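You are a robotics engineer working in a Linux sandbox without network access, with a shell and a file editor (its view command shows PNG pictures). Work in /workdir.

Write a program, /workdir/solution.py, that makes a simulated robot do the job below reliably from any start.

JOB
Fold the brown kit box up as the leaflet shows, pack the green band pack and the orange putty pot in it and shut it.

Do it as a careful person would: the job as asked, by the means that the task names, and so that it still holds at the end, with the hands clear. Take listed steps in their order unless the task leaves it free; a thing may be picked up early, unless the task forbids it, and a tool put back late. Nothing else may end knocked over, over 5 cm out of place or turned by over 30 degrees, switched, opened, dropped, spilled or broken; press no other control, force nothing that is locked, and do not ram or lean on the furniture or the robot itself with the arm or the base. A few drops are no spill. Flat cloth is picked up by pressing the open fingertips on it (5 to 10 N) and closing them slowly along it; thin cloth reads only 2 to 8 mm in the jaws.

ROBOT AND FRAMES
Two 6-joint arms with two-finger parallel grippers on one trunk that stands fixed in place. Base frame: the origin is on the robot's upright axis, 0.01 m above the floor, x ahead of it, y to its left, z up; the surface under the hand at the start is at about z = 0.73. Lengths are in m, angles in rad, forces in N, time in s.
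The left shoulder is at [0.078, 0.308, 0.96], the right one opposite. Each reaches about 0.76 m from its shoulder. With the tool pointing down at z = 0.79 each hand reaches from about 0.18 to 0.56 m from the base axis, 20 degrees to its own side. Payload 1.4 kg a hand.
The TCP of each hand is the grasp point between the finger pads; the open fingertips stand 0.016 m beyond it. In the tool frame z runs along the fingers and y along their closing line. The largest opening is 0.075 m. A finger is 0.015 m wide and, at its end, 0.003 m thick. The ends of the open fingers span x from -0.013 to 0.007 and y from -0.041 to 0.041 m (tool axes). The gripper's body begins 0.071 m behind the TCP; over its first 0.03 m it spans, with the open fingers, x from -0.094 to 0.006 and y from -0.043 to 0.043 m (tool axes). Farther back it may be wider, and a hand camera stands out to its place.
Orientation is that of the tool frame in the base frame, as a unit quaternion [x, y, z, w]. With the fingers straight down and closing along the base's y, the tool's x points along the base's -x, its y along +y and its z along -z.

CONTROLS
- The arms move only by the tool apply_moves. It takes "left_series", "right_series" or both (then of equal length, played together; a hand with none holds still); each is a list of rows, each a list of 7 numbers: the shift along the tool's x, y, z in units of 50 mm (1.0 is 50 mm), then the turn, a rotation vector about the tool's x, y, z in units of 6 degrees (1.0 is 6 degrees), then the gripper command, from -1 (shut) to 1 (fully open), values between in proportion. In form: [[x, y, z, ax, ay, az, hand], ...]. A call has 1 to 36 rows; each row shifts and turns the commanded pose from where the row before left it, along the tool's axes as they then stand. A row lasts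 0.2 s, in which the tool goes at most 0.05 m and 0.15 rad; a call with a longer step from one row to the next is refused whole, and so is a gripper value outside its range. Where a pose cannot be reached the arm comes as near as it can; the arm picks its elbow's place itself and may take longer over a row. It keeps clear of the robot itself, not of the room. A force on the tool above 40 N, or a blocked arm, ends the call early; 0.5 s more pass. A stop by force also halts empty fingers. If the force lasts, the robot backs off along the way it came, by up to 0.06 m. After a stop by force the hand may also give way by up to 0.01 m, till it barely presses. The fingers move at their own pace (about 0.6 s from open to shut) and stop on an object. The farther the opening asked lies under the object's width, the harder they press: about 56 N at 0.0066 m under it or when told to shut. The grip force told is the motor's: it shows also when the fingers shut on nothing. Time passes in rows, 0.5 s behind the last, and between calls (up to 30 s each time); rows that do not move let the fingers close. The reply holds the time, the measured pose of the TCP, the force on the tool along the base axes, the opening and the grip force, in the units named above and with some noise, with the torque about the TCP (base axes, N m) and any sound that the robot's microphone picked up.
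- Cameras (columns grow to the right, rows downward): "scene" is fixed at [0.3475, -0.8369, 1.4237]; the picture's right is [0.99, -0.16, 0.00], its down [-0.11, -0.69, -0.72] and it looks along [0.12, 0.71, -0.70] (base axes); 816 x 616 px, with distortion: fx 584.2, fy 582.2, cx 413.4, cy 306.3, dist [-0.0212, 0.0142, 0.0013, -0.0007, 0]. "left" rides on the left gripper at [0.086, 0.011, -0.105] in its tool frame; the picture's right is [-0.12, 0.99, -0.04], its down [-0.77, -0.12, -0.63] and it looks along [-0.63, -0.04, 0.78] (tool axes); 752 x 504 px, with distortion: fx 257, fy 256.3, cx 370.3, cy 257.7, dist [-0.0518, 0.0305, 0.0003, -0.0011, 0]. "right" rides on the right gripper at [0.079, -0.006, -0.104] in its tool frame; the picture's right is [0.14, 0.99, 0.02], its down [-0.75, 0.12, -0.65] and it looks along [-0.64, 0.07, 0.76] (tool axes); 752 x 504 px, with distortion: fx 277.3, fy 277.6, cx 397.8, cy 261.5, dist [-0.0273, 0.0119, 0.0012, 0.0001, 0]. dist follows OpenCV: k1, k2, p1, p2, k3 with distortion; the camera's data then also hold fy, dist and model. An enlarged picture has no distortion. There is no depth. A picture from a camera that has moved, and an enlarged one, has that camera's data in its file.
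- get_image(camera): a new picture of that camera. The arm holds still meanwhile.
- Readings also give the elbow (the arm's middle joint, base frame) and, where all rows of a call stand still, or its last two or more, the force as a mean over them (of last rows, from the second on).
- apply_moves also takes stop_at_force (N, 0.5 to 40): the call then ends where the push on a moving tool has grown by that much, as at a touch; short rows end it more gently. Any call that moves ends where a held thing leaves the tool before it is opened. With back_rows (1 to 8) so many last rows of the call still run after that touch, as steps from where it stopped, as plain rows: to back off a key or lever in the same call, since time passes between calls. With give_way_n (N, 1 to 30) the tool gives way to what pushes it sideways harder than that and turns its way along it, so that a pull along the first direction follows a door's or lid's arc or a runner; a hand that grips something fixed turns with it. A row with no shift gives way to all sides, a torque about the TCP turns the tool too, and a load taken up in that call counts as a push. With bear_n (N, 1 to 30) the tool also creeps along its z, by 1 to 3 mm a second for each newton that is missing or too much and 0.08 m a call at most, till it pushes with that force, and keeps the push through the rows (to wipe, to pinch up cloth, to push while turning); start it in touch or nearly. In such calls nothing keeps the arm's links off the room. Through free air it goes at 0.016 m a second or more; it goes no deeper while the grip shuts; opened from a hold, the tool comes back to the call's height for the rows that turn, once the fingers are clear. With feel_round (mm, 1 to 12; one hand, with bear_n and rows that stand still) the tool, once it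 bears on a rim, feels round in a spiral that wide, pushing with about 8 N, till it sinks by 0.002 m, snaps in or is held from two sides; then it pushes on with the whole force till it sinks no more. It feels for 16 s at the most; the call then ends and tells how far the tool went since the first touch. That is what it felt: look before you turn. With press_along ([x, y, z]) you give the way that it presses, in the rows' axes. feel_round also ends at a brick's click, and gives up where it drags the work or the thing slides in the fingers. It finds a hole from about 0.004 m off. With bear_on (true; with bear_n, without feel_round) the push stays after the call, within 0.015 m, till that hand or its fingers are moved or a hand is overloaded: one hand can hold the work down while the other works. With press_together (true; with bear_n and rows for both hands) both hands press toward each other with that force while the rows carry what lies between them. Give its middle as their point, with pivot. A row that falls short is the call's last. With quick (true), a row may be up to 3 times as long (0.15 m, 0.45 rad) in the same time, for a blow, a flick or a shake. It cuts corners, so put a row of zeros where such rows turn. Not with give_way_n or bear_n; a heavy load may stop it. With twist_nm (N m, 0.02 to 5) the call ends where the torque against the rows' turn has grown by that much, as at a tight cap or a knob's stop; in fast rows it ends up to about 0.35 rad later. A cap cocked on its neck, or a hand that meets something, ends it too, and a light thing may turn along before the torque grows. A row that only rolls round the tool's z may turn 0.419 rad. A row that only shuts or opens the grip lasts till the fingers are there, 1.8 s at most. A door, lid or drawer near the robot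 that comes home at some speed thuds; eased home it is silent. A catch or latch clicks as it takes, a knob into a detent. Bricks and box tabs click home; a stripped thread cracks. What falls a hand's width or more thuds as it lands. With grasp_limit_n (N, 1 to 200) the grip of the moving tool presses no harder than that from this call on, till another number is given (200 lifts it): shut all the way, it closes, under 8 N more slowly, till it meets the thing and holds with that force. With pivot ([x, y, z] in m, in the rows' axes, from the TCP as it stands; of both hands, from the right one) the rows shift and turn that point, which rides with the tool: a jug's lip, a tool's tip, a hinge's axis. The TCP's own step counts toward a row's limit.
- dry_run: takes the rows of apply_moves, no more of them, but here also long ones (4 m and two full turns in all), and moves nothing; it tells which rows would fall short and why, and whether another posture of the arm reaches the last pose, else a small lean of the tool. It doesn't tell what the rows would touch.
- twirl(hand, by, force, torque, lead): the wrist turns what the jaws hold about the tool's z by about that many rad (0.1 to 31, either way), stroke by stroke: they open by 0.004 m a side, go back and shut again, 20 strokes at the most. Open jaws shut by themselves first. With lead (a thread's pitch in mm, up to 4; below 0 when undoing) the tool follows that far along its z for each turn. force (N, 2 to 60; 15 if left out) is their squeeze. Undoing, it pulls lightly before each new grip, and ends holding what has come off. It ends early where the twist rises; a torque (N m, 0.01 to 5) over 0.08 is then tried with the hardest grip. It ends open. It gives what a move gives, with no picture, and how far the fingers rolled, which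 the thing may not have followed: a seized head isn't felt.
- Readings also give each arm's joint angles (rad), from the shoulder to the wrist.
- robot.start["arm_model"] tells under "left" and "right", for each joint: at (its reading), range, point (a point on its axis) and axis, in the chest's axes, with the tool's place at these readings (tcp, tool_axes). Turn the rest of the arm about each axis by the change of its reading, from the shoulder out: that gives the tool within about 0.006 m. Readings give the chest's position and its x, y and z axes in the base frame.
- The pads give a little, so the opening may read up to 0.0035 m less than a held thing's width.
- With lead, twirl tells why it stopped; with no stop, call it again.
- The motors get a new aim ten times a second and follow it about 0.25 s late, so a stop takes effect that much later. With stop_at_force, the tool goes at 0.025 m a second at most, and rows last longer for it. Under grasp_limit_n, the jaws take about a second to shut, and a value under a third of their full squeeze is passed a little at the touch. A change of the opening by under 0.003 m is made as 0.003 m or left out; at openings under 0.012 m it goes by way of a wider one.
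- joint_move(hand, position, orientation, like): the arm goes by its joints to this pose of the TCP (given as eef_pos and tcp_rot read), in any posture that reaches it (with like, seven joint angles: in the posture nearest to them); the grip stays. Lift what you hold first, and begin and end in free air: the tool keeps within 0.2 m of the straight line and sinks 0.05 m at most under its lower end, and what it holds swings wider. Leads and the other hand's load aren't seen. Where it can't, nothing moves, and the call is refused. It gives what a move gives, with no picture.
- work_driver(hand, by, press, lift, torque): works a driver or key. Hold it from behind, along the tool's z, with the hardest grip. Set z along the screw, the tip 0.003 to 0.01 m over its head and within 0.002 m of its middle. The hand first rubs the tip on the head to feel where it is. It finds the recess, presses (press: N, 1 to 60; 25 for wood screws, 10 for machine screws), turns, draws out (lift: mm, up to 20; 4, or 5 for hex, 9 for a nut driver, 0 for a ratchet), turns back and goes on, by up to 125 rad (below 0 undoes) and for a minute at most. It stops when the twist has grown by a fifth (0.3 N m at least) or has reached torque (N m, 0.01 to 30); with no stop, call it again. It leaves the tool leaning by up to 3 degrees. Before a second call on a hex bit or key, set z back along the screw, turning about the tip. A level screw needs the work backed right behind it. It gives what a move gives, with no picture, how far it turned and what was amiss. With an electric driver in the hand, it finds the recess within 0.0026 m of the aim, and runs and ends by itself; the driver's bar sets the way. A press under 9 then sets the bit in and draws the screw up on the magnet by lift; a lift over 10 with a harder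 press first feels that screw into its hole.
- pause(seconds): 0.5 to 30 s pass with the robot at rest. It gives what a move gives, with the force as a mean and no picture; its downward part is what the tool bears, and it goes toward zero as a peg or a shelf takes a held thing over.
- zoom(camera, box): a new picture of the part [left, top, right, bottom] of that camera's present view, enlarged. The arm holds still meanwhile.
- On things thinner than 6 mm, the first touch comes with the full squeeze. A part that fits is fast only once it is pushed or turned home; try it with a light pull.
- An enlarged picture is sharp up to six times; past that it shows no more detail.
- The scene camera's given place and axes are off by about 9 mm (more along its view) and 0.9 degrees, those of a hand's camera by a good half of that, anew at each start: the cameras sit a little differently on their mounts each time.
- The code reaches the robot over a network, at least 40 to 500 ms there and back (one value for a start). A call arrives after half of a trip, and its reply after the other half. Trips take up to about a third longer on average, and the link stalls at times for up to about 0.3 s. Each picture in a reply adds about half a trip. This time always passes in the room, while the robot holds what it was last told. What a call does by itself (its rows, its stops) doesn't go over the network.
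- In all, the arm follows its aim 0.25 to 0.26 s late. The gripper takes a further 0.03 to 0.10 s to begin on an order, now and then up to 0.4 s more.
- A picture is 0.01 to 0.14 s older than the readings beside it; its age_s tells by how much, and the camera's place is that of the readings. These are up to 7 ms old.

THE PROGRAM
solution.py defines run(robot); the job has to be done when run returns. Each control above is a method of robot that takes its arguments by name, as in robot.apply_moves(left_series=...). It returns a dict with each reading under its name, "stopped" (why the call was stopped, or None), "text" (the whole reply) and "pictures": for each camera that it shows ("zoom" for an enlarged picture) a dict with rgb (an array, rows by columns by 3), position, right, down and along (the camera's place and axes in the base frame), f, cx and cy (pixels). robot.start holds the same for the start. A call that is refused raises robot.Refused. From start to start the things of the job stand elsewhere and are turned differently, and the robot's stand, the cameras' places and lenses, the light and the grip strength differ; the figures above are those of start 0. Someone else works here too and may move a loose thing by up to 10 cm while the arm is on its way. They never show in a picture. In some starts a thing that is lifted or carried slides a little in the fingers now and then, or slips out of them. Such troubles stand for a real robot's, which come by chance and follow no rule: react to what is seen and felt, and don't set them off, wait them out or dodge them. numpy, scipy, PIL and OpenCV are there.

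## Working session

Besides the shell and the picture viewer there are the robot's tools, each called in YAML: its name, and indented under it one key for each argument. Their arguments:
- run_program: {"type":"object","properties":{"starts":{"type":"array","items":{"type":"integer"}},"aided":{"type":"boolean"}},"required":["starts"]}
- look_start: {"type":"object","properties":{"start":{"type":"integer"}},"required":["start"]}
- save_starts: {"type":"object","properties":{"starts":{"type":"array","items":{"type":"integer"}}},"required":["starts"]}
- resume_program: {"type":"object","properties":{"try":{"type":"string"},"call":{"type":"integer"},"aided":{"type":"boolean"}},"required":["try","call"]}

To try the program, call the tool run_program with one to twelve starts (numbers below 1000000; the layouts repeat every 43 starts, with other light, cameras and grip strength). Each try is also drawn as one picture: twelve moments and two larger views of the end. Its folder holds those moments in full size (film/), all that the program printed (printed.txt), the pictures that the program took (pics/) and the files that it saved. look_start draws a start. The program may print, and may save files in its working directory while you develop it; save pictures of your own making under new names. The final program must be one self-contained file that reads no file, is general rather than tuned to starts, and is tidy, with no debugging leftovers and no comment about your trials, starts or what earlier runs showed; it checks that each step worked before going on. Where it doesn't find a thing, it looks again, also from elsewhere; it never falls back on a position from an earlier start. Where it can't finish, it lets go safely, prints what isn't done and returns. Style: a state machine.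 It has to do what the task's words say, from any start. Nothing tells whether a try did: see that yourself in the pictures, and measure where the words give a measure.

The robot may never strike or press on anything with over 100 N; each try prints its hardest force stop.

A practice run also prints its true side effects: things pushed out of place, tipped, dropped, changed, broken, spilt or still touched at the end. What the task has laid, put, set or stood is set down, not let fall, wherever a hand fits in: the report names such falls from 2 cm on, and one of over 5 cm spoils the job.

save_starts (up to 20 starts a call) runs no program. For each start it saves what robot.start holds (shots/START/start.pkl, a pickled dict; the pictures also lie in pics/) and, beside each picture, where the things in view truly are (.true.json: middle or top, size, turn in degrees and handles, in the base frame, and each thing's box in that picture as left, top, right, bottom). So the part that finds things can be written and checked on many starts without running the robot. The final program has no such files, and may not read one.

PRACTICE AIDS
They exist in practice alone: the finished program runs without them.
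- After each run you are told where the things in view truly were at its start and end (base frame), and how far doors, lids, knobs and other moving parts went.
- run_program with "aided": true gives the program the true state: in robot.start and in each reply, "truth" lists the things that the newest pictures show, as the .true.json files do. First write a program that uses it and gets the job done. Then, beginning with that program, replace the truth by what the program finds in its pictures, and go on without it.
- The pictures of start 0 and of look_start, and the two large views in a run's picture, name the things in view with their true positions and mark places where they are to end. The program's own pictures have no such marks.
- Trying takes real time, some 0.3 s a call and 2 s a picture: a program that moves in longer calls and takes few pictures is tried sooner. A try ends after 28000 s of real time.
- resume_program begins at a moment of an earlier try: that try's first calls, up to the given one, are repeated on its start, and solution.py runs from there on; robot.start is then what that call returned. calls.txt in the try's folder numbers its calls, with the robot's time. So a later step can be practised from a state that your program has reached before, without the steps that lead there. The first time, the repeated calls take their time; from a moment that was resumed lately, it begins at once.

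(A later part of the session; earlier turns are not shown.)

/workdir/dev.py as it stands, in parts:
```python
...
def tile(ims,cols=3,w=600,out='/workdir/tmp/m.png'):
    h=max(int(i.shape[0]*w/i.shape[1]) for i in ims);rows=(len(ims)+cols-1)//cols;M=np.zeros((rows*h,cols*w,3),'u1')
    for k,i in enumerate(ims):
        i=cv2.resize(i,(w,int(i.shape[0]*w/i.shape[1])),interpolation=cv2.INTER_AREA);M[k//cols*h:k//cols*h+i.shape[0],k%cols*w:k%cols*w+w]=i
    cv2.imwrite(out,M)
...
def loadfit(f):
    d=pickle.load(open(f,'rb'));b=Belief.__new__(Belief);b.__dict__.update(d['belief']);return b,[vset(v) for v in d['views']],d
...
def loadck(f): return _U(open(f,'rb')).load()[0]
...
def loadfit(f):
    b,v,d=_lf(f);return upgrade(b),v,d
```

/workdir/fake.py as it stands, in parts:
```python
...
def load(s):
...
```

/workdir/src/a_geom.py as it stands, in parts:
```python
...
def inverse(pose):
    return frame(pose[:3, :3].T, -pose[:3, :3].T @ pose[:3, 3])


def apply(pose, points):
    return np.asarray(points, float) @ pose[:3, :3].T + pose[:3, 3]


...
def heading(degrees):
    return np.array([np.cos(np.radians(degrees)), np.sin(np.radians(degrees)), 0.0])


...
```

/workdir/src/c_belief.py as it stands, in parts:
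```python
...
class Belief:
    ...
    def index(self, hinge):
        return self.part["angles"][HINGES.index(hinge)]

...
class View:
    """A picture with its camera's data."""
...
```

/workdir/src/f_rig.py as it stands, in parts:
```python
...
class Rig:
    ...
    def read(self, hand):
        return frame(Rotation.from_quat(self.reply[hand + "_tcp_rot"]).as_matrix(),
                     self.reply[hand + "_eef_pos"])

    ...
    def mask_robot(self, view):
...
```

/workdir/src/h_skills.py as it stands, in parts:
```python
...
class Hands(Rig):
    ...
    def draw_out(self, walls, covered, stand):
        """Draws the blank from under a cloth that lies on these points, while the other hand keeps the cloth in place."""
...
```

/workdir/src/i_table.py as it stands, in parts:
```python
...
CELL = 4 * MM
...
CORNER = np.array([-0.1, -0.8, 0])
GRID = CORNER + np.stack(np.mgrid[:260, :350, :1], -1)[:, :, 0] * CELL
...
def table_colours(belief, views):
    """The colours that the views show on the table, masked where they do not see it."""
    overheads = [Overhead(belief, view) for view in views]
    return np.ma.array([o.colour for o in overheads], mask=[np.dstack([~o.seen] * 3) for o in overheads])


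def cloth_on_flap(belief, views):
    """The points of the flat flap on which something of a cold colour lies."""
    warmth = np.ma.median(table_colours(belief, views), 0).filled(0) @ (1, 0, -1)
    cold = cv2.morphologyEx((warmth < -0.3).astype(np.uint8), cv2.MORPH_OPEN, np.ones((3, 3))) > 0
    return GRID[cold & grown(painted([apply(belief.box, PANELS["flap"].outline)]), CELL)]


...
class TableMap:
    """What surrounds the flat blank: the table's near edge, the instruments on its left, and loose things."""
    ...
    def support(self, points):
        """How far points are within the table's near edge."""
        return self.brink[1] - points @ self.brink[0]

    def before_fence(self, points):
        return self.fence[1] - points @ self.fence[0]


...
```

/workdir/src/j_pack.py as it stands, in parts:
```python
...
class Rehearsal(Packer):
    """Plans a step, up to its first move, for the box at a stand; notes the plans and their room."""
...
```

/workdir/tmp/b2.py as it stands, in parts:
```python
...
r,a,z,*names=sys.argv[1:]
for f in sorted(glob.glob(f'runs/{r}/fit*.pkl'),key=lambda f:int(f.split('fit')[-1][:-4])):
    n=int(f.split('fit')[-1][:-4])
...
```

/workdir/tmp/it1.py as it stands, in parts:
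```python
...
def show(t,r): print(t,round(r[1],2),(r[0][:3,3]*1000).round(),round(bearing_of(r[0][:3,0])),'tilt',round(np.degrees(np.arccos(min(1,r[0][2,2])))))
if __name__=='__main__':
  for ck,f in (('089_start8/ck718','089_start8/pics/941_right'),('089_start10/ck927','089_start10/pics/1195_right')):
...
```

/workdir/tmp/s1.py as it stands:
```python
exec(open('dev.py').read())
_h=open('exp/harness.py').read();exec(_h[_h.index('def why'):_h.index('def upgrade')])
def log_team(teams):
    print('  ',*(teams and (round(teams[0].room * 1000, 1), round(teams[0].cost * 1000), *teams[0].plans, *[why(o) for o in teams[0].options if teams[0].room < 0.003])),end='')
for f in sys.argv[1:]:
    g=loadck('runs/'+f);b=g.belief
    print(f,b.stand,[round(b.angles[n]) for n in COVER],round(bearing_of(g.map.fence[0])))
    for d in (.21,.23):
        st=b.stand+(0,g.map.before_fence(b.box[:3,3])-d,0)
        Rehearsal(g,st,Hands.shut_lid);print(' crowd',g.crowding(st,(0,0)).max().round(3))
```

View /workdir/tmp/m.png

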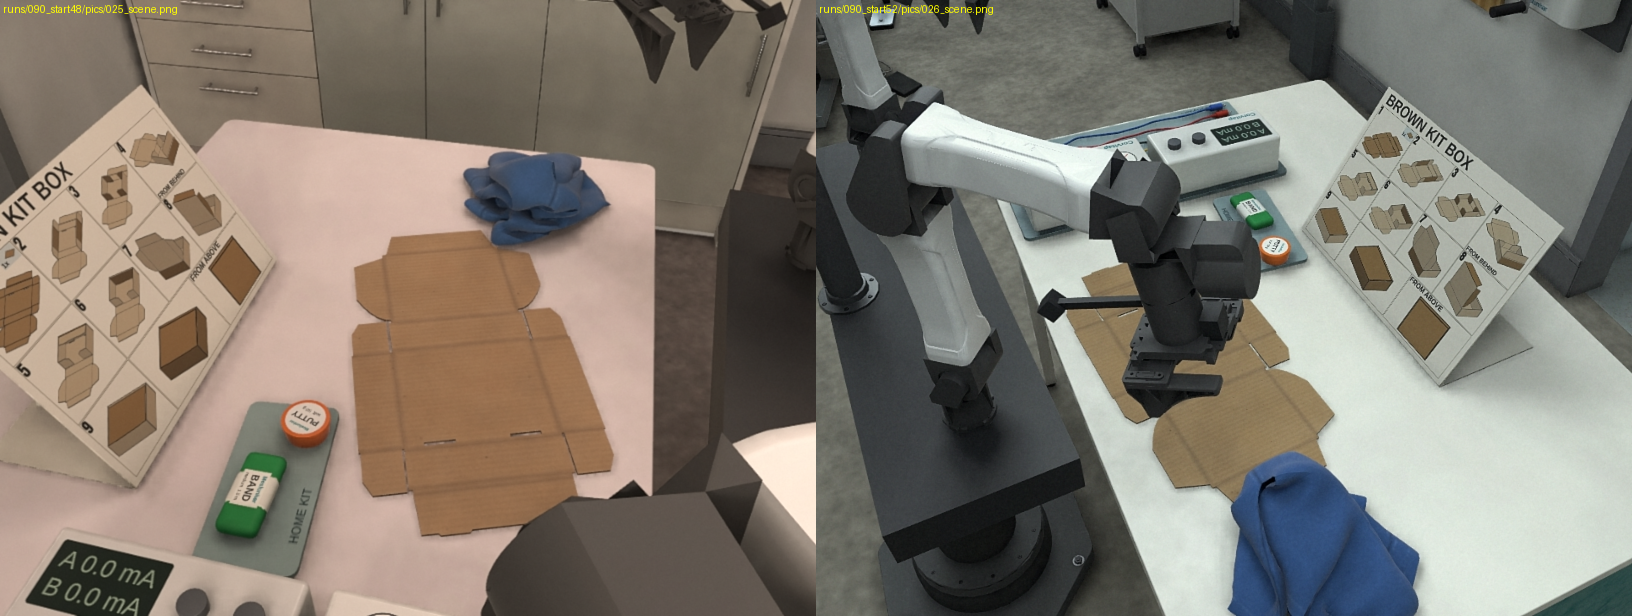

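```bash
cd /workdir && cat > tmp/s3.py <<'E'
exec(open('tmp/s1.py').read().split('for f in sys')[0])
for f in ('090_start48/ck081.pkl','090_start52/ck085.pkl'):
    g=loadck('runs/'+f);b=g.belief
    print(f,b.stand,g.walls,{k:(np.round(v[:,:2].min(0),2),np.round(v.max(0),3)) for k,v in g.obstacles.items()})
    x,y,_=apply(inverse(b.box),g.covered).T;print(x.min(),x.max(),y.min(),y.max())
    st=b.stand+0.06*heading(b.yaw+90)
    for walls in (g.walls,):
        Rehearsal(g,b.stand,lambda h:h.draw_out(walls,g.covered,st));print()
E
python3 tmp/s3.py; grep roomiest runs/090_start48/log.txt | sed -n 9,12p;  cat src/f_rig.py
```

```text
090_start48/ck081.pkl [ 0.43 -0.04 24.77] ['near'] {('flat', 3): (array([ 0.79, -0.2 ]), array([ 0.94, -0.1 ,  0.76])), ('flat', 4): (array([ 0.78, -0.04]), array([0.94, 0.1 , 0.76])), ('flat', 6): (array([0.53, 0.04]), array([0.68, 0.27, 0.76])), ('flat', 7): (array([ 0.27, -0.8 ]), array([ 0.94, -0.35,  0.76])), ('border', 0.125): (array([-1.11,  0.13]), array([0.97, 1.31, 0.87])), ('border', 0): (array([-0.85, -1.05]), array([0.27, 1.01, 0.74])), 'green band pack': (array([0.58, 0.13]), array([0.64, 0.24, 0.77])), 'orange putty pot': (array([0.56, 0.05]), array([0.62, 0.11, 0.78]))}
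-0.09009949429941827 -0.08255555865313463 -0.31208113141731664 -0.2925253861409809
   -7.0 36 Hold right [ -60. -285.] lean [ 5. 15.] x [-0.19 -0.94] Grip left near at30 f-1 p4 g0 ['0:2 p1-3', '2:-7 p1-3'] []
090_start52/ck085.pkl [ 0.4  -0.19  1.56] ['far'] {('flat', 3): (array([ 0.77, -0.14]), array([ 0.88, -0.04,  0.76])), ('flat', 4): (array([ 0.74, -0.31]), array([ 0.88, -0.18,  0.76])), ('flat', 5): (array([ 0.72, -0.49]), array([ 0.88, -0.34,  0.76])), ('flat', 6): (array([ 0.57, -0.12]), array([0.72, 0.1 , 0.76])), ('cloth', 7): (array([ 0.26, -0.74]), array([ 0.51, -0.48,  0.82])), ('border', 0.125): (array([-0.99,  0.09]), array([1.07, 1.2 , 0.88])), ('border', 0): (array([-0.95, -1.  ]), array([0.17, 1.05, 0.75])), 'green band pack': (array([ 0.62, -0.03]), array([0.67, 0.08, 0.78])), 'orange putty pot': (array([ 0.6 , -0.12]), array([ 0.66, -0.06,  0.79]))}
-0.07451973384930499 0.037438683204026824 -0.3372881321778385 -0.29428526808066546
   -13.8 82 Hold right [  -6. -286.] lean [ 3. 16.] x [-0.41 -0.87] Grip left far at-46 f1 p-45 g0 ['2:-14 p6-4'] []
#88 roomiest 38.9 2 Peer
#90 roomiest -7.4 37 Hold right [ -60. -285.] lean [ 5. 15.] x [-0.2 -0.9] Grip left near at22 f-1 p6 g0 ['0:2 p1-3', '2:-7 p1-3'] []
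#91 roomiest 12.6 3 Peer
#94 roomiest 58.8 6 Peer


# ----------------------------------------------------------------------------
# Moving and looking
# ----------------------------------------------------------------------------

OPEN, SHUT = 0.075, 0.0
GUARD = 22
OTHER = {"left": "right", "right": "left"}


class Rig:
    """Drives the robot in true base-frame poses, and keeps the belief up to date."""

    def __init__(self, robot):
        self.robot = robot
        self.reply = robot.start
        self.belief = Belief(robot.start)
        self.scene = View("scene", robot.start["pictures"]["scene"])
        self.command = {hand: self.read(hand) for hand in HANDS}
        self.opening = {hand: self.gap(hand) for hand in HANDS}
        self.adrift = set()
        self.clicked = False
        self.locked = ()
        self.obstacles = {}
        self.hold = None
        self.expected = {}

    def call(self, control, **arguments):
        reply = getattr(self.robot, control)(**arguments)
        if "left_eef_pos" in reply:
            self.reply = reply
            self.clicked |= bool(re.search("heard:.*click", reply["text"]))
        return reply

    def read(self, hand):
        return frame(Rotation.from_quat(self.reply[hand + "_tcp_rot"]).as_matrix(),
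                     self.reply[hand + "_eef_pos"])

    def gap(self, hand):
        return self.reply[hand + "_finger_gap"]

    def pose(self, hand):
        return self.belief.true_pose(hand, self.read(hand))

    def aim(self, hand):
        return self.belief.true_pose(hand, self.command[hand])

    def lag(self, hand):
        """How far the fingertips are from where they are told to be."""
        return apply(self.read(hand), TIP) - apply(self.command[hand], TIP)

    def rows(self, goals, step):
        """Cuts goals into rows: the goal's number, and for each hand its read pose and opening."""
        now, rows = {hand: (self.command[hand], self.opening[hand]) for hand in goals[0]}, []
        for number, goal in enumerate(goals):
            ends, count = dict(now), 1
            for hand, end in goal.items():
                pose, opening = now[hand]
                if np.isscalar(end):
                    now[hand] = ends[hand] = pose, end
                    continue
                end, wanted = end if isinstance(end, tuple) else (end, opening)
                ends[hand] = within_reach(hand, self.belief.read_pose(hand, end)), wanted
                way = inverse(pose) @ ends[hand][0]
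                turn = np.linalg.norm(rotvec(way[:3, :3])) / min(0.145, 12 * step)
                count = max(count, int(max(np.linalg.norm(way[:3, 3]) / step, turn,
                                           abs(wanted - opening) / step)) + 1)
            for share in np.arange(1, count + 1) / count:
                rows.append((number, {hand: (blend(pose, ends[hand][0], share), opening + (ends[hand][1] - opening) * share)
                                      for hand, (pose, opening) in now.items()}))
            now = ends
        return rows

    def move_together(self, goals, step=0.045, **options):
        """Takes the hands through goals; each gives a hand a pose, an opening, or both."""
        rows = self.rows(goals, step)
        for first in range(0, len(rows), 36):
            series = {hand + "_series": [] for hand in goals[0]}
            for _, row in rows[first:first + 36]:
                for hand, (pose, opening) in row.items():
                    way = inverse(self.command[hand]) @ pose
                    series[hand + "_series"].append([float(v) for v in (
                        *(way[:3, 3] / 0.05), *(np.degrees(rotvec(way[:3, :3])) / 6),
                        np.clip(2 * opening / OPEN - 1, -1, 1))])
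                    self.command[hand], self.opening[hand] = pose, opening
            reply = self.call("apply_moves", **series, **options)
            if reply["stopped"] or "out of reach" in reply["text"]:
                for hand in HANDS if reply["stopped"] else goals[0]:
                    self.command[hand] = self.read(hand)
                    self.adrift.add(hand)
                released = re.search(r"row (\d+).*left the tool", reply["text"])
                if not released:
                    raise Trouble("a move was cut short")
                number, row = rows[:first + int(released[1])][-1]
                self.opening.update({hand: opening for hand, (_, opening) in row.items()})
                self.move_together(goals[number:], step, **options)
                return

    def move(self, hand, path, step=0.045, **options):
        self.move_together([{hand: goal} for goal in path], step, **options)

    @property
    def table(self):
        return self.belief.box[2, 3] - HALF_CARD

    def space(self, hand, touching=(), alone=False, box=None):
        """The space for an arm: beside the other one as it stands, or alone."""
        other = OTHER[hand]
        pieces = [(block(*PLATFORM), 10 * MM),
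                  *((piece, (-1, 0) if name[0] in touching else 0) for name, piece in self.obstacles.items())]
        if not alone:
            pieces += zip(arm_parts(other, self.pose(other), self.gap(other)), 2 * PADDING)
        offsets = solve_joints(hand, self.read(hand))[0] - solve_joints(hand, self.pose(hand))[0]
        return Space(hand, offsets, self.belief.box if box is None else box, self.belief.angles, pieces, touching)

    def travel(self, hand, goal, gap):
        if np.linalg.norm((self.aim(hand) - goal) * (0.1, 0.1, 0.1, 1)) > 0.08:
            self.belief.loosen_arm(hand)
        route = self.space(hand).route(self.aim(hand), goal, gap)
        self.opening[hand] = gap
        self.move(hand, route, grasp_limit_n=200)
        self.anchor(hand)

    def anchor(self, hand):
        """A stop leaves the commanded pose only roughly known; a move by the joints, in free air, sets it anew."""
        if hand in self.adrift:
            pose = self.command[hand]
            with contextlib.suppress(self.robot.Refused):
                if not self.call("joint_move", hand=hand, position=pose[:3, 3].tolist(),
                                 orientation=Rotation.from_matrix(pose[:3, :3]).as_quat().tolist(),
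                                 like=list(self.reply[hand + "_joint angles"]))["stopped"]:
                    self.adrift.remove(hand)

    def park(self, hand):
        goal = forward(hand, PARKED[hand])
        if np.abs(self.aim(hand) - goal).max() > 0.02:
            self.travel(hand, goal, self.opening[hand])

    def settle(self, hand, pose, step=0.015):
        """Goes to a pose in free air and makes up for the arm's lag; gives the amount made up."""
        self.move(hand, [pose], step, stop_at_force=GUARD)
        trim = -0.7 * np.clip(self.lag(hand), -4 * MM, 4 * MM)
        self.move(hand, [shifted(pose, trim)], step)
        return trim

    def bearing(self, hand):
        return self.reply[hand + "_ft_force"][2]

    def land(self, hand, pose):
        """Lowers the fingertips at this pose till they touch; gives the command that just takes them there."""
        trim = self.settle(hand, shifted(pose, 6 * MM * Z)) * [1, 1, 0]
        free = np.clip(self.lag(hand)[2], 2 * MM, 5 * MM)
        for depth in np.arange(1, 19, 1.7) * MM:
            self.move(hand, [shifted(pose, trim - depth * Z)], 0.004)
            lag = self.lag(hand)[2]
            if self.bearing(hand) > (6 if lag > 3 * MM else 8) or lag > free + 6 * MM:
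                self.where(hand)
                return shifted(pose, trim + (apply(self.pose(hand), TIP) - apply(pose, TIP)) * Z)
        raise Trouble("the fingertips met nothing")

    def felt_height(self, hand, tip, height, tolerance=7 * MM):
        """Takes in that this point of the tool touches at this height in the box's frame."""
        point = apply(self.pose(hand), tip)
        slopes = np.r_[Z, np.cross(point, Z)] @ self.belief.tool_slopes(hand, self.read(hand))
        slopes[self.belief.part["box"]] -= np.r_[Z, np.cross(point - self.belief.box[:3, 3], Z)]
        miss = height - apply(inverse(self.belief.box), point)[2] - 0.07 * MM * self.bearing(hand)
        log('felt', round(miss * 1000, 1))
        if abs(miss) > tolerance:
            raise Trouble("the fingertips came down on something else")
        self.belief.measure(slopes, miss, 0.4 * MM)

    def picture(self, name):
        """A hand camera's picture, or the scene camera's enlarged round the box; arms masked."""
        if name == "scene":
            frames = panel_frames(self.belief.angles)
            corners = np.vstack([apply(frames[n], panel.outline) for n, panel in PANELS.items()])
            camera = self.belief.camera(self.scene)[0]
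            pixels = self.scene.pixels(apply(inverse(camera) @ self.belief.box, corners))
            low = np.clip(pixels.min(0) - 35, 0, self.scene.size - 60)
            high = np.clip(pixels.max(0) + 35, 60, self.scene.size)
            reply = self.call("zoom", camera=name, box=[int(v) for v in (*low, *high)])
            view = View(name, reply["pictures"]["zoom"])
        else:
            view = View(name, self.call("get_image", camera=name)["pictures"][name])
        self.mask_robot(view)
        return view

    def mask_robot(self, view):
        parts = [block(*PLATFORM)]
        for hand in HANDS:
            links, own = self.belief.links(hand, self.read(hand)), hand_parts(self.gap(hand))
            parts += [apply(self.pose(hand), p) for p in (own[:-2] if hand == view.name else own)]
            parts += [apply(links[index], p) for index, p in LINK_PARTS]
        to_camera = inverse(self.belief.camera(view)[0])
        view.hide([apply(to_camera, part) for part in parts])

    def overview(self):
        view = View("scene", self.call("get_image", camera="scene")["pictures"]["scene"])
        self.mask_robot(view)
        return view

    def look(self, *names):
        """Brings the belief up to date, with the folds that the last stroke is expected to have left."""
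        self.take_in([self.picture(name) for name in names], self.expected)

    def take_in(self, views, folds, upset=False):
        """Fits the box to these views; where it is not as believed, searches the table and the creases' angles."""
        angles = self.belief.angles
        raised = [name for name in HINGES if name not in self.locked and max(angles[name], angles.get(PANELS[name].parent, 0)) > 5]
        unsure = [name for name in HINGES if self.belief.doubt(name) > 8 and name not in folds]
        for name in raised if folds else ():
            self.belief.expect(name, angles[name], max(self.belief.doubt(name), 2.5))
        best = search_folds(self.belief, views, folds)
        if best.share < 0.6:
            moved = copy.deepcopy(self.belief)
            locate_box(moved, [*views, self.overview()], np.arange(-48, 49, 4), folds)
            best = max(best, search_folds(moved, views, folds), key=lambda fit: fit.score)
        best = search_knocks(best, views, unsure + (raised if best.share < 0.6 or upset else []))
        report(self.belief, views, folds, best.share, best.belief)
        if best.share < 0.45:
            raise Unseen("the box does not look as expected")
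        self.belief.mean, self.belief.cov, self.expected = best.belief.mean, best.belief.cov, {}
```

```bash
cd /workdir && cat dev.py | head -50; ls runs/090_start48/*.pkl | head -8; grep -n "def checkpoint" -A22 exp/harness.py; ls tmp/*.py | tr '\n' ' '; grep -ln TableMap tmp/*.py
```

```text
import glob,pickle,sys,json,time,os
for f in sorted(glob.glob('/workdir/src/[a-z]_*.py')): exec(compile(open(f).read(),f,'exec'))
np.set_printoptions(precision=2,suppress=True,linewidth=200)
def dbg(view,scale=1):
    im=view.rgb[...,::-1].copy();sk,miss,top,met=view.debug
    for p,f,m in zip(sk.pixels,sk.free,met):
        cv2.circle(im,tuple(int(round(x*16)) for x in p),20,((0,255,0) if f else (255,255,0)) if m else ((0,0,255) if f else (255,0,255)),-1,cv2.LINE_AA,4)
    return im
def tile(ims,cols=3,w=600,out='/workdir/tmp/m.png'):
    h=max(int(i.shape[0]*w/i.shape[1]) for i in ims);rows=(len(ims)+cols-1)//cols;M=np.zeros((rows*h,cols*w,3),'u1')
    for k,i in enumerate(ims):
        i=cv2.resize(i,(w,int(i.shape[0]*w/i.shape[1])),interpolation=cv2.INTER_AREA);M[k//cols*h:k//cols*h+i.shape[0],k%cols*w:k%cols*w+w]=i
    cv2.imwrite(out,M)
def vset(d):
    v=View.__new__(View);d=dict(d);v.rgb=cv2.imdecode(d.pop('jpg'),1);v.hidden=cv2.imdecode(d.pop('hid'),0);v.__dict__.update(d);v.smooth=cv2.GaussianBlur(v.rgb.astype(np.float32),(0,0),0.8)+8;return v
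def loadfit(f):
    d=pickle.load(open(f,'rb'));b=Belief.__new__(Belief);b.__dict__.update(d['belief']);return b,[vset(v) for v in d['views']],d
class _U(pickle.Unpickler):
    def persistent_load(s,p): return None if p[0]=='robot' else vset(p[1]) if p[0]=='view' else globals()[p[1]]
def loadck(f): return _U(open(f,'rb')).load()[0]
log=print
_h=open('/workdir/exp/harness.py').read();exec(_h[_h.index('def upgrade'):_h.index('_restore=')])
_lf=loadfit
def loadfit(f):
    b,v,d=_lf(f);return upgrade(b),v,d
runs/090_start48/ck019.pkl
runs/090_start48/ck048.pkl
runs/090_start48/ck081.pkl
runs/090_start48/fit010.pkl
runs/090_start48/fit017.pkl
runs/090_start48/fit021.pkl
runs/090_start48/fit032.pkl
runs/090_start48/fit048.pkl
51:def checkpoint(g,state):
52-    g.state=state and state.__name__;g.__dict__.pop('survey',0);save(g,g.state)
53-    if g.state==globals().get('UNTIL',0): raise SystemExit
54-class _P(pickle.Pickler):
55-    def persistent_id(s,o):
56-        if o is _ROBOT[0]: return ('robot',)
57-        if isinstance(o,View): return ('view',_vget(o))
58-        if isinstance(o,type) and globals().get(o.__name__) is o and o.__module__==__name__: return ('cls',o.__name__)
59-class _U(pickle.Unpickler):
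60-    def persistent_load(s,p): return _ROBOT[0] if p[0]=='robot' else _vset(p[1]) if p[0]=='view' else globals()[p[1]]
61-_ROBOT=[None]
62-def save(obj,tag=''):
63-    with open(f'ck{_N[0]:03d}.pkl','wb') as f: _P(f).dump((obj,_N[0]))
64-    log('CK',tag,f't{obj.reply["time_s"]:.0f}')
65-def restore(robot,path):
66-    _ROBOT[0]=robot;obj,_N[0]=_U(open('/workdir/runs/'+path,'rb')).load();return obj
67-def run(robot):
68-    _ROBOT[0]=robot
69-    try: main(robot)
70-    except SystemExit: pass
71-    except Exception: log(traceback.format_exc())
72-def main(robot):
73-    if 'FAKE' in globals() or not CK: g=Job(robot)
tmp/a1.py tmp/a2.py tmp/a3.py tmp/am.py tmp/am2.py tmp/am3.py tmp/am4.py tmp/am5.py tmp/am6.py tmp/am7.py tmp/b1.py tmp/b2.py tmp/cal.py tmp/cal2.py tmp/calib.py tmp/ck.py tmp/cl.py tmp/cmp.py tmp/e1.py tmp/e2.py tmp/e3.py tmp/e4.py tmp/e5.py tmp/e6.py tmp/e7.py tmp/f1.py tmp/f10.py tmp/f11.py tmp/f12.py tmp/f13.py tmp/f14.py tmp/f15.py tmp/f16.py tmp/f2.py tmp/f3.py tmp/f4.py tmp/f5.py tmp/f6.py tmp/f7.py tmp/f8.py tmp/f9.py tmp/feas.py tmp/feas_show.py tmp/flat.py tmp/ft1.py tmp/ft2.py tmp/ft3.py tmp/ft4.py tmp/g_skills_old.py tmp/h.py tmp/it1.py tmp/lay.py tmp/off.py tmp/p1.py tmp/p2.py tmp/p3.py tmp/p4.py tmp/p5.py tmp/p6.py tmp/rect.py tmp/ro.py tmp/rp.py tmp/s1.py tmp/s2.py tmp/s3.py tmp/sd.py tmp/sf.py tmp/sh.py tmp/solution_073.py tmp/t1.py tmp/t10.py tmp/t11.py tmp/t12.py tmp/t13.py tmp/t14.py tmp/t2.py tmp/t3.py tmp/t4.py tmp/t5.py tmp/t6.py tmp/t7.py tmp/t8.py tmp/t9.py tmp/top.py tmp/solution_073.py
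tmp/t11.py
tmp/t13.py
tmp/t14.py
tmp/t5.py
tmp/t6.py
tmp/t7.py
```

```bash
cd /workdir && cat tmp/t14.py; grep -n "class View" -A45 src/c_belief.py; cat runs/090_start48/pics/007_right.json; sed -n 1,50p exp/harness.py
```

```text
import sys;sys.path.insert(0,'/workdir/tmp')
from top import *
for s in(1,3,4,5,7,8,10,12,14,17):
    g=loadck(sorted(glob.glob(f'/workdir/runs/071_start{s}/ck*'))[0]);b=g.belief;T=truth(s)
    M=TableMap(b,g.views);c=apply(inverse(b.box),M.covered)*1000
    out=[]
    for it in make_items():
        p,sh=max((it.find(b,M,v) for v in g.views),key=lambda f:f[1]);out+=[round(sh,2),((p[:2,3]-T[it.name]['centre'][:2])*1000).round() if p is not None else None]
    print(s,len(c),*([c.min(0).round(),c.max(0).round()] if len(c) else []),*out)
import cv2
for r in('073_start1','073_start0','073_start13'):
    F=sorted(glob.glob(f'/workdir/runs/{r}/pics/*t.png'));F=F[5:300:25]+F[-22::2]
    o=[]
    for f in F:
        v=View.__new__(View);v.rgb=cv2.imread(f)[...,::-1];v.smooth=cv2.GaussianBlur(v.rgb.astype(np.float32),(0,0),0.8)+8
        colour = np.log(v.smooth);colour -= np.median(colour[colour[..., 2] >= np.percentile(colour[..., 2], 90)], 0)
        m=cv2.erode(((colour@(1.9,-.95,-.95)>1.1)&(v.smooth.max(2)>35)).astype('u1'),np.ones((5,5)));n,L=cv2.connectedComponents(m)
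        o+=[f"{(L==k).sum()}:{np.median(colour[L==k]@(1,-1,0)):.2f}" for k in range(1,n) if (L==k).sum()>30]
    print(r,*o)
165:class View:
166-    """A picture with its camera's data."""
167-
168-    def __init__(self, name, picture):
169-        self.name = name
170-        self.rgb = np.asarray(picture["rgb"])
171-        self.size = np.array(self.rgb.shape[1::-1])
172-        self.read = frame(nearest_rotation([picture[k] for k in ("right", "down", "along")]),
173-                          picture["position"])
174-        self.focal = np.array([picture["f"], picture.get("fy", picture["f"])])
175-        self.centre = np.array([picture["cx"], picture["cy"]])
176-        self.dist = np.array(picture.get("dist", np.zeros(5)), float)
177-        self.smooth = cv2.GaussianBlur(self.rgb.astype(np.float32), (0, 0), 0.8) + 8
178-        self.hidden = np.zeros(self.rgb.shape[:2], np.uint8)
179-
180-    @functools.cached_property
181-    def contrast(self):
182-        """The steepness of the brightness, beyond what grain and soft shading give round about."""
183-        grey = np.log(self.smooth.mean(2) + 10)
184-        steep = np.hypot(*np.gradient(grey))
185-        usual = cv2.medianBlur(np.minimum(steep * 2000, 255).astype(np.uint8), 21) / np.float32(2000)
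186-        return cv2.GaussianBlur(steep, (0, 0), 0.7) / (2 * usual + 0.012)
187-
188-    def pixels(self, points):
189-        """Pixels of points given in the camera's frame."""
190-        xy = np.clip(points[..., :2] / np.maximum(points[..., 2:], 1e-3), -50, 50)
191-        x, y = xy[..., 0], xy[..., 1]
192-        r2 = np.minimum(x * x + y * y, 4.0)
193-        k1, k2, p1, p2, k3 = self.dist
194-        gain = 1 + r2 * (k1 + r2 * (k2 + r2 * k3))
195-        bent = np.stack([x * gain + 2 * p1 * x * y + p2 * (r2 + 2 * x * x),
196-                         y * gain + p1 * (r2 + 2 * y * y) + 2 * p2 * x * y], -1)
197-        return bent * self.focal + self.centre
198-
199-    def inside(self, pixels, border=3):
200-        return ((pixels > border) & (pixels < self.size - 1 - border)).all(-1)
201-
202-    def hide(self, parts):
203-        """Marks the pixels covered by convex parts, given in the camera's frame."""
204-        for part in parts:
205-            shares = np.linspace(0, 1, 5)[:, None, None, None]
206-            points = (part[:, None] * shares + part[None] * (1 - shares)).reshape(-1, 3)
207-            points = points[points[:, 2] > 0.02]
208-            if len(points) > 3:
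209-                hull = cv2.convexHull(self.pixels(points).astype(np.int32))
210-                cv2.fillConvexPoly(self.hidden, hull, 1)
{"position": [0.4312, -0.1652, 1.0124], "right": [-0.9077, -0.2661, -0.3243], "down": [-0.4088, 0.3869, 0.8265], "along": [-0.0944, 0.8829, -0.46], "f": 316.1, "cx": 372.3, "cy": 242.2, "fy": 317.0, "dist": [-0.046, 0.0111, -0.0007, 0.0007, 0], "model": "radial", "age_s": 0.021}

import pickle, os, time, traceback, copy, base64
np.set_printoptions(precision=1,suppress=True,linewidth=200)
VERB=1;SHOW=None
_log=open('log.txt','w');_N=[0];_T={}
def log(*a): print(f'#{_N[0]}',*a,file=_log,flush=True)
_NAMES={'right side':'near','left side':'far','back wall':'back','front wall':'front','wall top':'rim','inner wall':'inner','lid':'lid','lid flap':'flap','right lid wing':'near wing','left lid wing':'far wing','right back ear':'near back ear','left back ear':'far back ear','right front ear':'near front ear','left front ear':'far front ear','brown kit box':'B'}
def _short(n): return ''.join(w[0] for w in n.split()) if ' ' in n else n
_S={}
def _new(n,v):
    if abs(_S.get(n,0)-v)>2: _S[n]=v;return True
def _truth(r):
    T={}
    for t in r.get('truth') or []:
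        n=t['name'].replace('brown kit box ','');T[_NAMES.get(n,n)]=t
    return T
_call=Rig.call
def call(self,control,**a):
    r=_call(self,control,**a);_N[0]+=1
    if control in('get_image','zoom'): _T.update(_truth(r))
    elif control!='dry_run':
        ex=[l for l in r['text'].split('\n') if not l.startswith(('stops so','left_','right_','time_s','chest','left joints','right joints'))]
        if ex or r['stopped']: log('TEXT',r['stopped'],ex)
    return r
Rig.call=call
def where(self,*hands):
    Bi=inverse(self.belief.box)
    for h in hands: log(f't{self.reply["time_s"]}',h,'tip',apply(Bi@self.pose(h),TIP)*1000,'lag',Bi[:3,:3]@self.lag(h)*1000,'F',Bi[:3,:3]@self.reply[h+'_ft_force'],'gap',round(self.gap(h)*1000,1),self.reply[h+'_gripper_force'],'tilt',np.degrees((Bi@self.pose(h))[:2,2]*-1))
Rig.where=where
def _vget(self):
    d={k:v for k,v in self.__dict__.items() if k not in('smooth','debug','rgb','hidden','contrast')}
    d['jpg']=cv2.imencode('.jpg',self.rgb,[cv2.IMWRITE_JPEG_QUALITY,96,cv2.IMWRITE_JPEG_SAMPLING_FACTOR,cv2.IMWRITE_JPEG_SAMPLING_FACTOR_444])[1];d['hid']=cv2.imencode('.png',self.hidden)[1];return d
def _vset(d):
    v=View.__new__(View);d=dict(d);v.rgb=cv2.imdecode(d.pop('jpg'),1);v.hidden=cv2.imdecode(d.pop('hid'),0);v.__dict__.update(d);v.smooth=cv2.GaussianBlur(v.rgb.astype(np.float32),(0,0),0.8)+8;return v
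def report(belief,views,folds,share,found):
    pickle.dump(dict(belief=copy.deepcopy(belief.__dict__),views=[_vget(v) for v in views],truth=dict(_T),folds=folds),open(f'fit{_N[0]:03d}.pkl','wb'))
    A=found.angles
    s=' '.join(f"{_short(n)}={A[n]:.0f}"+(f"~{found.doubt(n):.0f}" if found.doubt(n)>3 else '')+(f"/{_T[n]['now']:.0f}" if n in _T else '') for n in HINGES if n in folds or n in _T and abs(A[n]-_T[n]['now'])>4)
    b=_T.get('B')
    log('fit',''.join(v.name[0] for v in views),f'{share:.2f}',(found.box[:2,3]*1000).round(0),f'{found.yaw:.0f}',*(['d',((found.box[:3,3]-b['centre'])*1000).round(0),round((found.yaw-b['yaw'])%360-180),f"tilt{b['tilt']}" if b['tilt'] else ''] if b else []),s,*_moved())
    _T.clear()
def _moved():
    t=_T.get('blue shorts')
    if t:
        c=np.array(t['centre'][:2])*1000;_S.setdefault('sh0',c)
        if np.abs(c-_S.setdefault('sh',c)).max()>4: _S['sh']=c;yield f"SHORTS {c-_S['sh0']}"
def report_item(item,pose,share):
    t=_T.get(item.name)
    if pose is not None: log('item',item.name[:5],round(share,2),(pose[:3,3]*1000).round(),round(bearing_of(pose[:3,0])),*([np.array(t['centre'])*1000,t['yaw'],t.get('tilt')] if t else []))
```

```bash
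cd /workdir && cat > tmp/mp.py <<'E'
exec(open('dev.py').read())
def survey_views(r):
    ck=sorted(glob.glob(f'runs/{r}/ck*'))[0];g=loadck(ck);n=int(ck[-7:-4])
    hid={}
    for f in sorted(glob.glob(f'runs/{r}/fit*')):
        if int(f[f.index('fit')+3:-4])<=n:
            v=loadfit(f)[1][0];hid[v.name]=v.hidden
    F=sorted(glob.glob(f'runs/{r}/pics/0*.png'))[6:];V=[]
    for f in F:
        name=f[:-4].split('_')[-1];d=json.load(open(f[:-3]+'json'));d['rgb']=cv2.imread(f)[...,::-1];v=View(name,d);V.append(v)
        if name=='scene': g.mask_robot(v);break
        v.hidden=hid[name]
    return g,V[-7:]
if __name__=='__main__':
  ims=[]
  for r in sys.argv[1:]:
    g,V=survey_views(r);b=g.belief;M=TableMap(b,V)
    col=np.ma.median(table_colours(b,V),0).filled(-3)
    im=np.clip(np.exp(col)*200,0,255).astype('u1')[...,::-1].copy()
    for k,p in M.pieces.items():
        if k[0]!='border': cv2.polylines(im,[cv2.convexHull(np.round((p-CORNER)[:,1::-1]/CELL).astype('i4'))],True,(0,0,255) if k[0]=='cloth' else (0,255,0))
    im[np.abs(M.before_fence(GRID))<.002]=(0,255,255);im[np.abs(M.support(GRID))<.002]=(0,255,255)
    im=im[50:,:300].copy();cv2.putText(im,r+' %d'%len(cloth_on_flap(b,V)),(2,12),0,.4,(0,255,255));ims.append(im)
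  tile(ims,5,360)
E
rm -f tmp/m.png; python3 tmp/mp.py $(cd runs; ls -d 090_start* 089_start{1,2,4,6,7,12,17,19})
```

```text
(no output)
```

View /workdir/tmp/m.png

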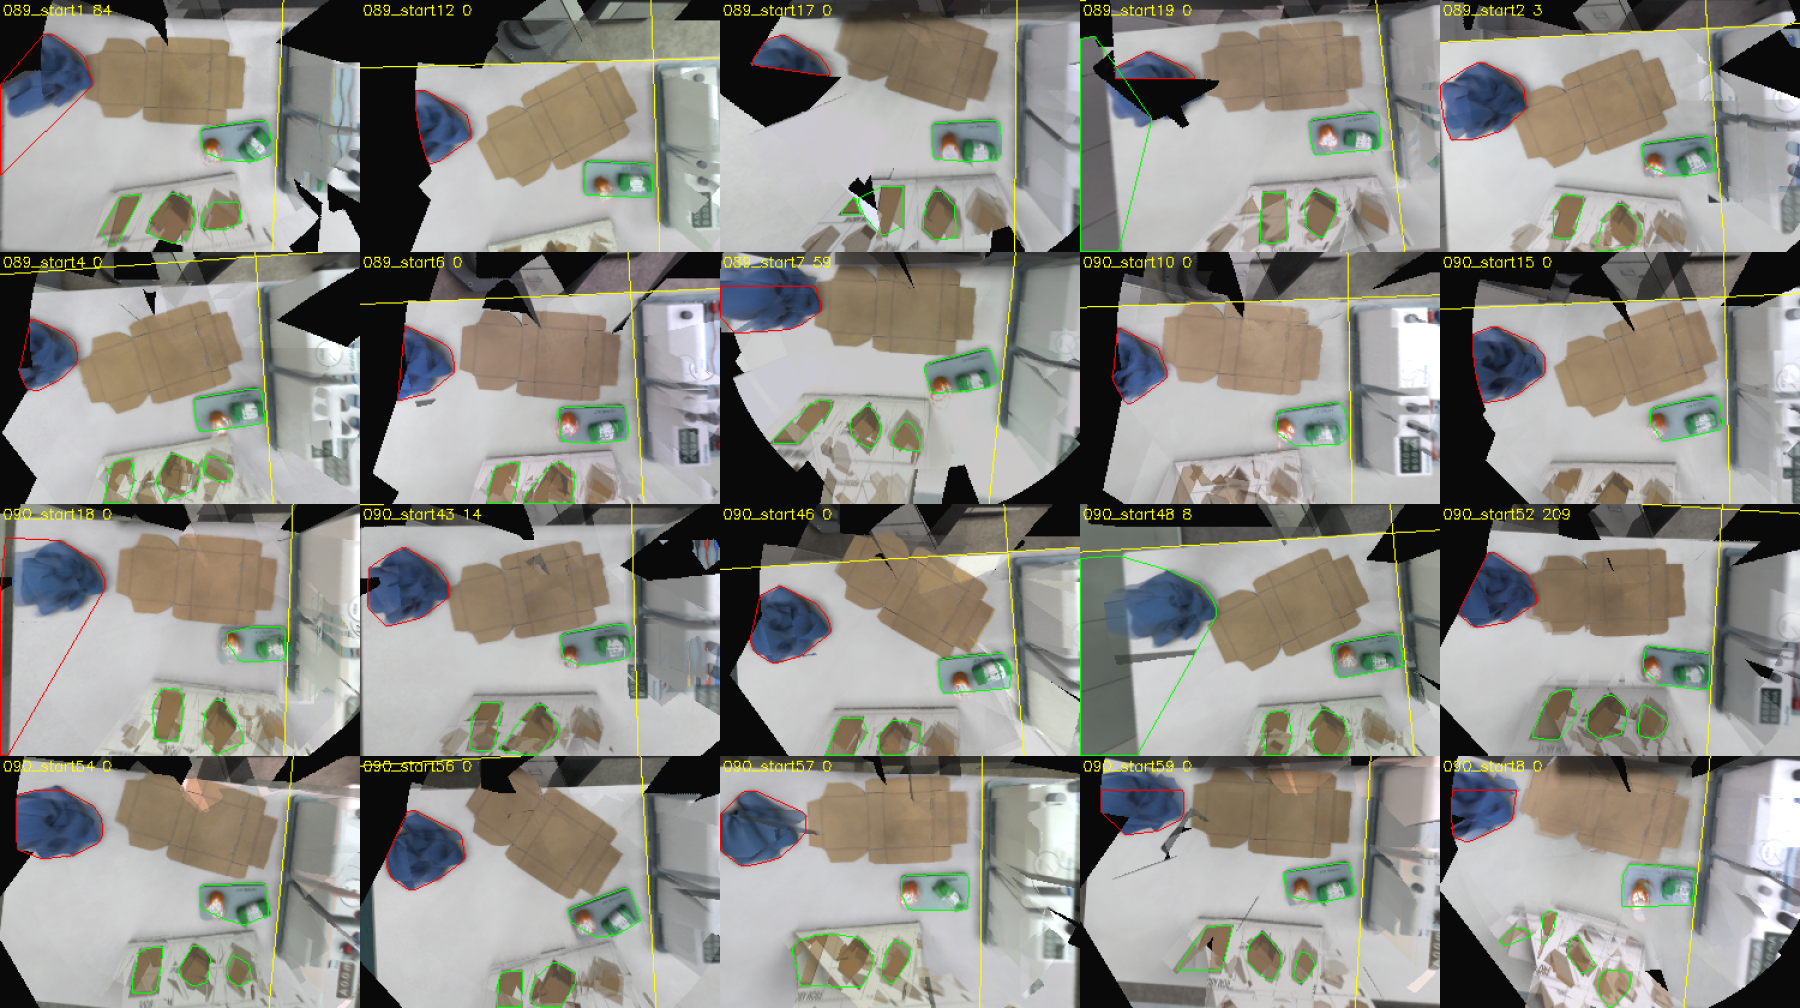

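```bash
cd /workdir && W=230 ./B 090:10 769 1020 | grep -v "Peer$" | cut -c1-230
```

```text
#769 fit r 0.67 -6 -11 -2 -1 rim=81/87 inner=99/92 flap=82/78 CK CK
#769 roomiest 17.8 1 Grip left near at-0 f-1 p-1 g0
#773 fit l 0.76 -8 -12 -2 -1 rim=81/87 inner=99/92
#778 fit ls 0.78 -12 -9 -3 -1 rim=81/87 inner=99/92
#778 Prise right lid at5 f-1 p2 g62
#780 fit l 0.85 -12 -10 -3 -1 rim=81/87 inner=99/92
#790 fit r 0.60 -11 -5 -3 1 rim=81/87 inner=99/92
#792 fit r 0.63 -11 -5 -3 1 rim=81/87 inner=99/92
#811 fit r 0.77 -13 -2 -3 0 rim=81/87 inner=99/92 lid=15/16 CK
#811 Poke right lid at0 f-1 p-1 s-0.2 g0 Clamp left front at-1 f1 p0 l7 g32
#815 fit l 0.77 -13 -10 -3 -1 rim=81/87 inner=99/92
#817 fit l 0.82 -14 -11 -3 -1 rim=81/87 inner=99/92
#823 fit r 0.70 -13 1 -4 1 tilt1 rim=81/88 inner=99/92
#825 fit r 0.64 -13 2 -4 1 tilt1 rim=81/88 inner=99/92
#830 A back=14 lid=35
#833 A back=91 lid=20
#837 fit lr 0.79 -9 -9 -3 0 rim=81/87 inner=99/92 back=36/41 lid=25/18 CK CK
#840 item orang 0.94 [654 -134 747] 0 [675 -120 765] -61.0 0
#840 item green 1.0 [665 -22 746] 94 [686 -3 762] -87.0 0
#843 item green 1.0 [689 -19 749] 93 [686 -3 762] -87.0 0
#843 item orang 1.0 [682 -135 748] 0 [675 -120 765] -61.0 0
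#843 Take right orang e15 s0 t-1 l41 r-0 a-2 g75
#843 Put right 41,-6 y-9 l28 r-0 [17.6 61.6 17]
#845 item orang 1.0 [689 -139 753] 0 [675 -120 765] -61.0 0 CK852
#852 roomiest 7.0 7 Put right 38,2 y18 l28 r1 [23.7 70 13.6]
#854 in hand 0.67 [0.9 0.4 -1.4] [-0.1 -3.9 -0]
#855 fit r 0.51 -12 -13 -3 -2 rim=81/87 inner=99/92 back=35/41 lid=23/18
#860 item orang 1.0 [417 -79 746] 0 [436 -64 758] -50.0 0
#864 item green 1.0 [666 -20 746] 95 [686 -3 762] -87.0 0
#864 Take right green e0 s85 t-6 l42 r-5 a-4 g71
#864 Put right -39,11 y91 l16 r2 [30.8 6.8 6.1]
#864 Nudge right v9 t54 l52
#867 item green 0.64 [701 -17 755] 101 [686 -3 762] -87.0 0
#867 roomiest 8.4 61 Take right green e0 s130 t-6 l35 r-8 a-1 g72
#867 roomiest 1.6 21 Put right -39,10 y90 l16 r2 [30.9 9.1 6.3]
#867 roomiest -5.7 89 Nudge right v13 t67 l60 ['2:-2 q[24 83 -54 2 11 -73]', '3:-6 q[24 86 -56 0 11 -73]', '4:2 p8-far']
#867 TROUBLE the hands have no room for the next step
#876 fit lr 0.73 -18 -17 -4 -1 rim=81/87 inner=98/92 flap=83/78
#876 item green 1.0 [667 -25 746] 93
#879 item green 1.0 [664 -20 745] 95 [686 -3 762] -87.0 0
#879 roomiest 19.1 1 Grip right far at0 f-1 p1 g0
#884 fit r 0.65 2 -21 -4 -1 rim=81/87 inner=98/92 flap=83/78
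#887 fit r 0.69 5 -20 -4 -1 rim=81/87 inner=98/92
#892 fit rs 0.65 -1 -13 -5 -1 rim=81/87 inner=98/92
#892 Take right green e0 s85 t-6 l39 r-5 a-4 g71
#892 Put right -39,11 y89 l15 r2 [31.8 8.6 5.8]
#892 Nudge right v18 t55 l51
#894 item green 0.64 [701 -13 753] 101 [686 -3 762] -87.0 0
#894 roomiest 8.1 62 Take right green e0 s130 t-7 l39 r-6 a-1 g72
#894 roomiest 1.9 25 Put right -40,10 y92 l16 r2 [28.3 8.2 6.3]
#894 roomiest 3.1 60 Nudge right v-19 t-86 l59
#896 item green 0.72 [698 -33 755] 89 [686 -3 762] -87.0 0
#896 roomiest 10.1 54 Take right green e0 s130 t-3 l37 r-2 a-4 g70
#896 roomiest 1.6 24 Put right -39,10 y92 l15 r2 [29.7 8.8 5.7]
#896 roomiest 6.3 42 Nudge right v14 t63 l59
#898 item green 0.56 [697 -13 753] 100 [686 -3 762] -87.0 0
#898 TROUBLE the green band pack is no longer where it was
#907 fit lr 0.73 -17 -19 -5 -1 rim=81/87 inner=98/92
#907 item green 1.0 [668 -28 746] 93
#910 item green 0.97 [662 -22 745] 95 [686 -3 762] -87.0 0
#910 Take right green e0 s130 t-2 l27 r-1 a-0 g69
#910 Put right -39,9 y91 l15 r2 [29.7 10.7 6.2]
#910 Nudge right v25 t54 l51
#913 item green 0.81 [695 -16 754] 97 [686 -3 762] -87.0 0
#913 roomiest 8.7 57 Take right green e0 s130 t-5 l37 r-5 a-5 g71
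#913 roomiest 1.8 24 Put right -40,11 y91 l14 r2 [29.8 8.3 6.2]
#913 roomiest 5.9 46 Nudge right v-20 t-78 l58
#915 item green 0.94 [695 -29 756] 89 [686 -3 762] -87.0 0 CK920
#923 item green 0.82 [610 -19 746] 93 [635 -6 762] -88.0 0
#923 roomiest 16.7 1 Grip right near at0 f1 p0 g0
#928 fit r 0.59 -27 -18 -5 -3 rim=81/87 inner=98/92 flap=83/78
#931 fit r 0.61 -29 -22 -5 -3 rim=81/87 inner=98/92
#937 fit rs 0.64 -22 -19 -5 0 rim=81/87 inner=98/92
#937 roomiest 5.9 40 Take right green e0 s85 t-1 l22 r-3 a-2 g69
#937 roomiest 2.3 11 Put right -39,8 y96 l14 r1 [23.3 11.2 5.7]
#937 roomiest 12.3 18 Nudge right v25 t38 l42
#939 item green 0.75 [640 -14 753] 96 [635 -6 762] -88.0 0
#939 roomiest 9.7 46 Take right green e0 s85 t-3 l35 r-4 a-1 g70
#939 roomiest 2.2 19 Put right -40,9 y96 l16 r1 [22.3 9.9 5.7]
#939 roomiest 9.7 23 Nudge right v17 t33 l49
#941 item green 0.78 [642 -21 754] 94 [635 -6 762] -88.0 0 CK946
#949 item green 0.13 [534 -44 738] 62 [565 -2 757] -110.0 13
#951 item green 0.45 [530 4 738] -7 [565 -2 757] -110.0 13
#954 item green 0.6 [587 -13 738] 89 [565 -2 757] -110.0 13
#954 roomiest 15.5 1 Grip right near at0 f1 p1 g0
#957 fit r 0.53 -14 -2 -5 -2 rim=81/87 inner=98/92 lid=103/18 flap=83/78
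#957 TROUBLE the right hand's way is barred
#966 fit lr 0.48 -14 -8 -5 0 rim=81/87 inner=98/92 back=69/30
#966 item green 1.0 [552 -10 740] 69
#969 item green 0.88 [546 -19 737] 68 [565 -2 757] -110.0 13
#969 TROUBLE the hands have no room for the next step
#976 fit lr 0.48 -13 -28 -6 -2 rim=81/87 inner=98/92 back=72/31 lid=105/18
#976 item green 0.81 [573 -33 740] 77
#979 item green 0.56 [545 -19 737] 69 [565 -2 757] -110.0 13
#981 item green 0.69 [545 -24 738] 74 [565 -2 757] -110.0 13
#981 TROUBLE the hands have no room for the next step
#988 fit lr 0.45 -17 -12 -6 2 rim=81/87 inner=98/92 back=73/30 lid=103/13 nw=63/91
#988 item green 0.97 [557 -32 740] 72
#991 item green 0.69 [546 -19 737] 69 [565 -2 757] -110.0 13
#991 TROUBLE the hands have no room for the next step
#998 fit lr 0.43 -12 -11 -6 2 rim=81/87 inner=98/92 back=73/30 lid=103/13
#998 TROUBLE the box does not look as expected
#1005 fit lr 0.47 -10 -9 -5 1 rim=81/87 inner=98/92 back=74/33 lid=103/18
#1005 item green 0.88 [556 -2 740] 67
#1008 item green 0.9 [548 -18 738] 68 [565 -2 757] -110.0 13
#1008 TROUBLE the hands have no room for the next step
#1015 fit lr 0.41 -7 -11 -5 3 rim=81/87 inner=98/92 back=74/30 lid=102/13
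#1015 TROUBLE the box does not look as expected
```

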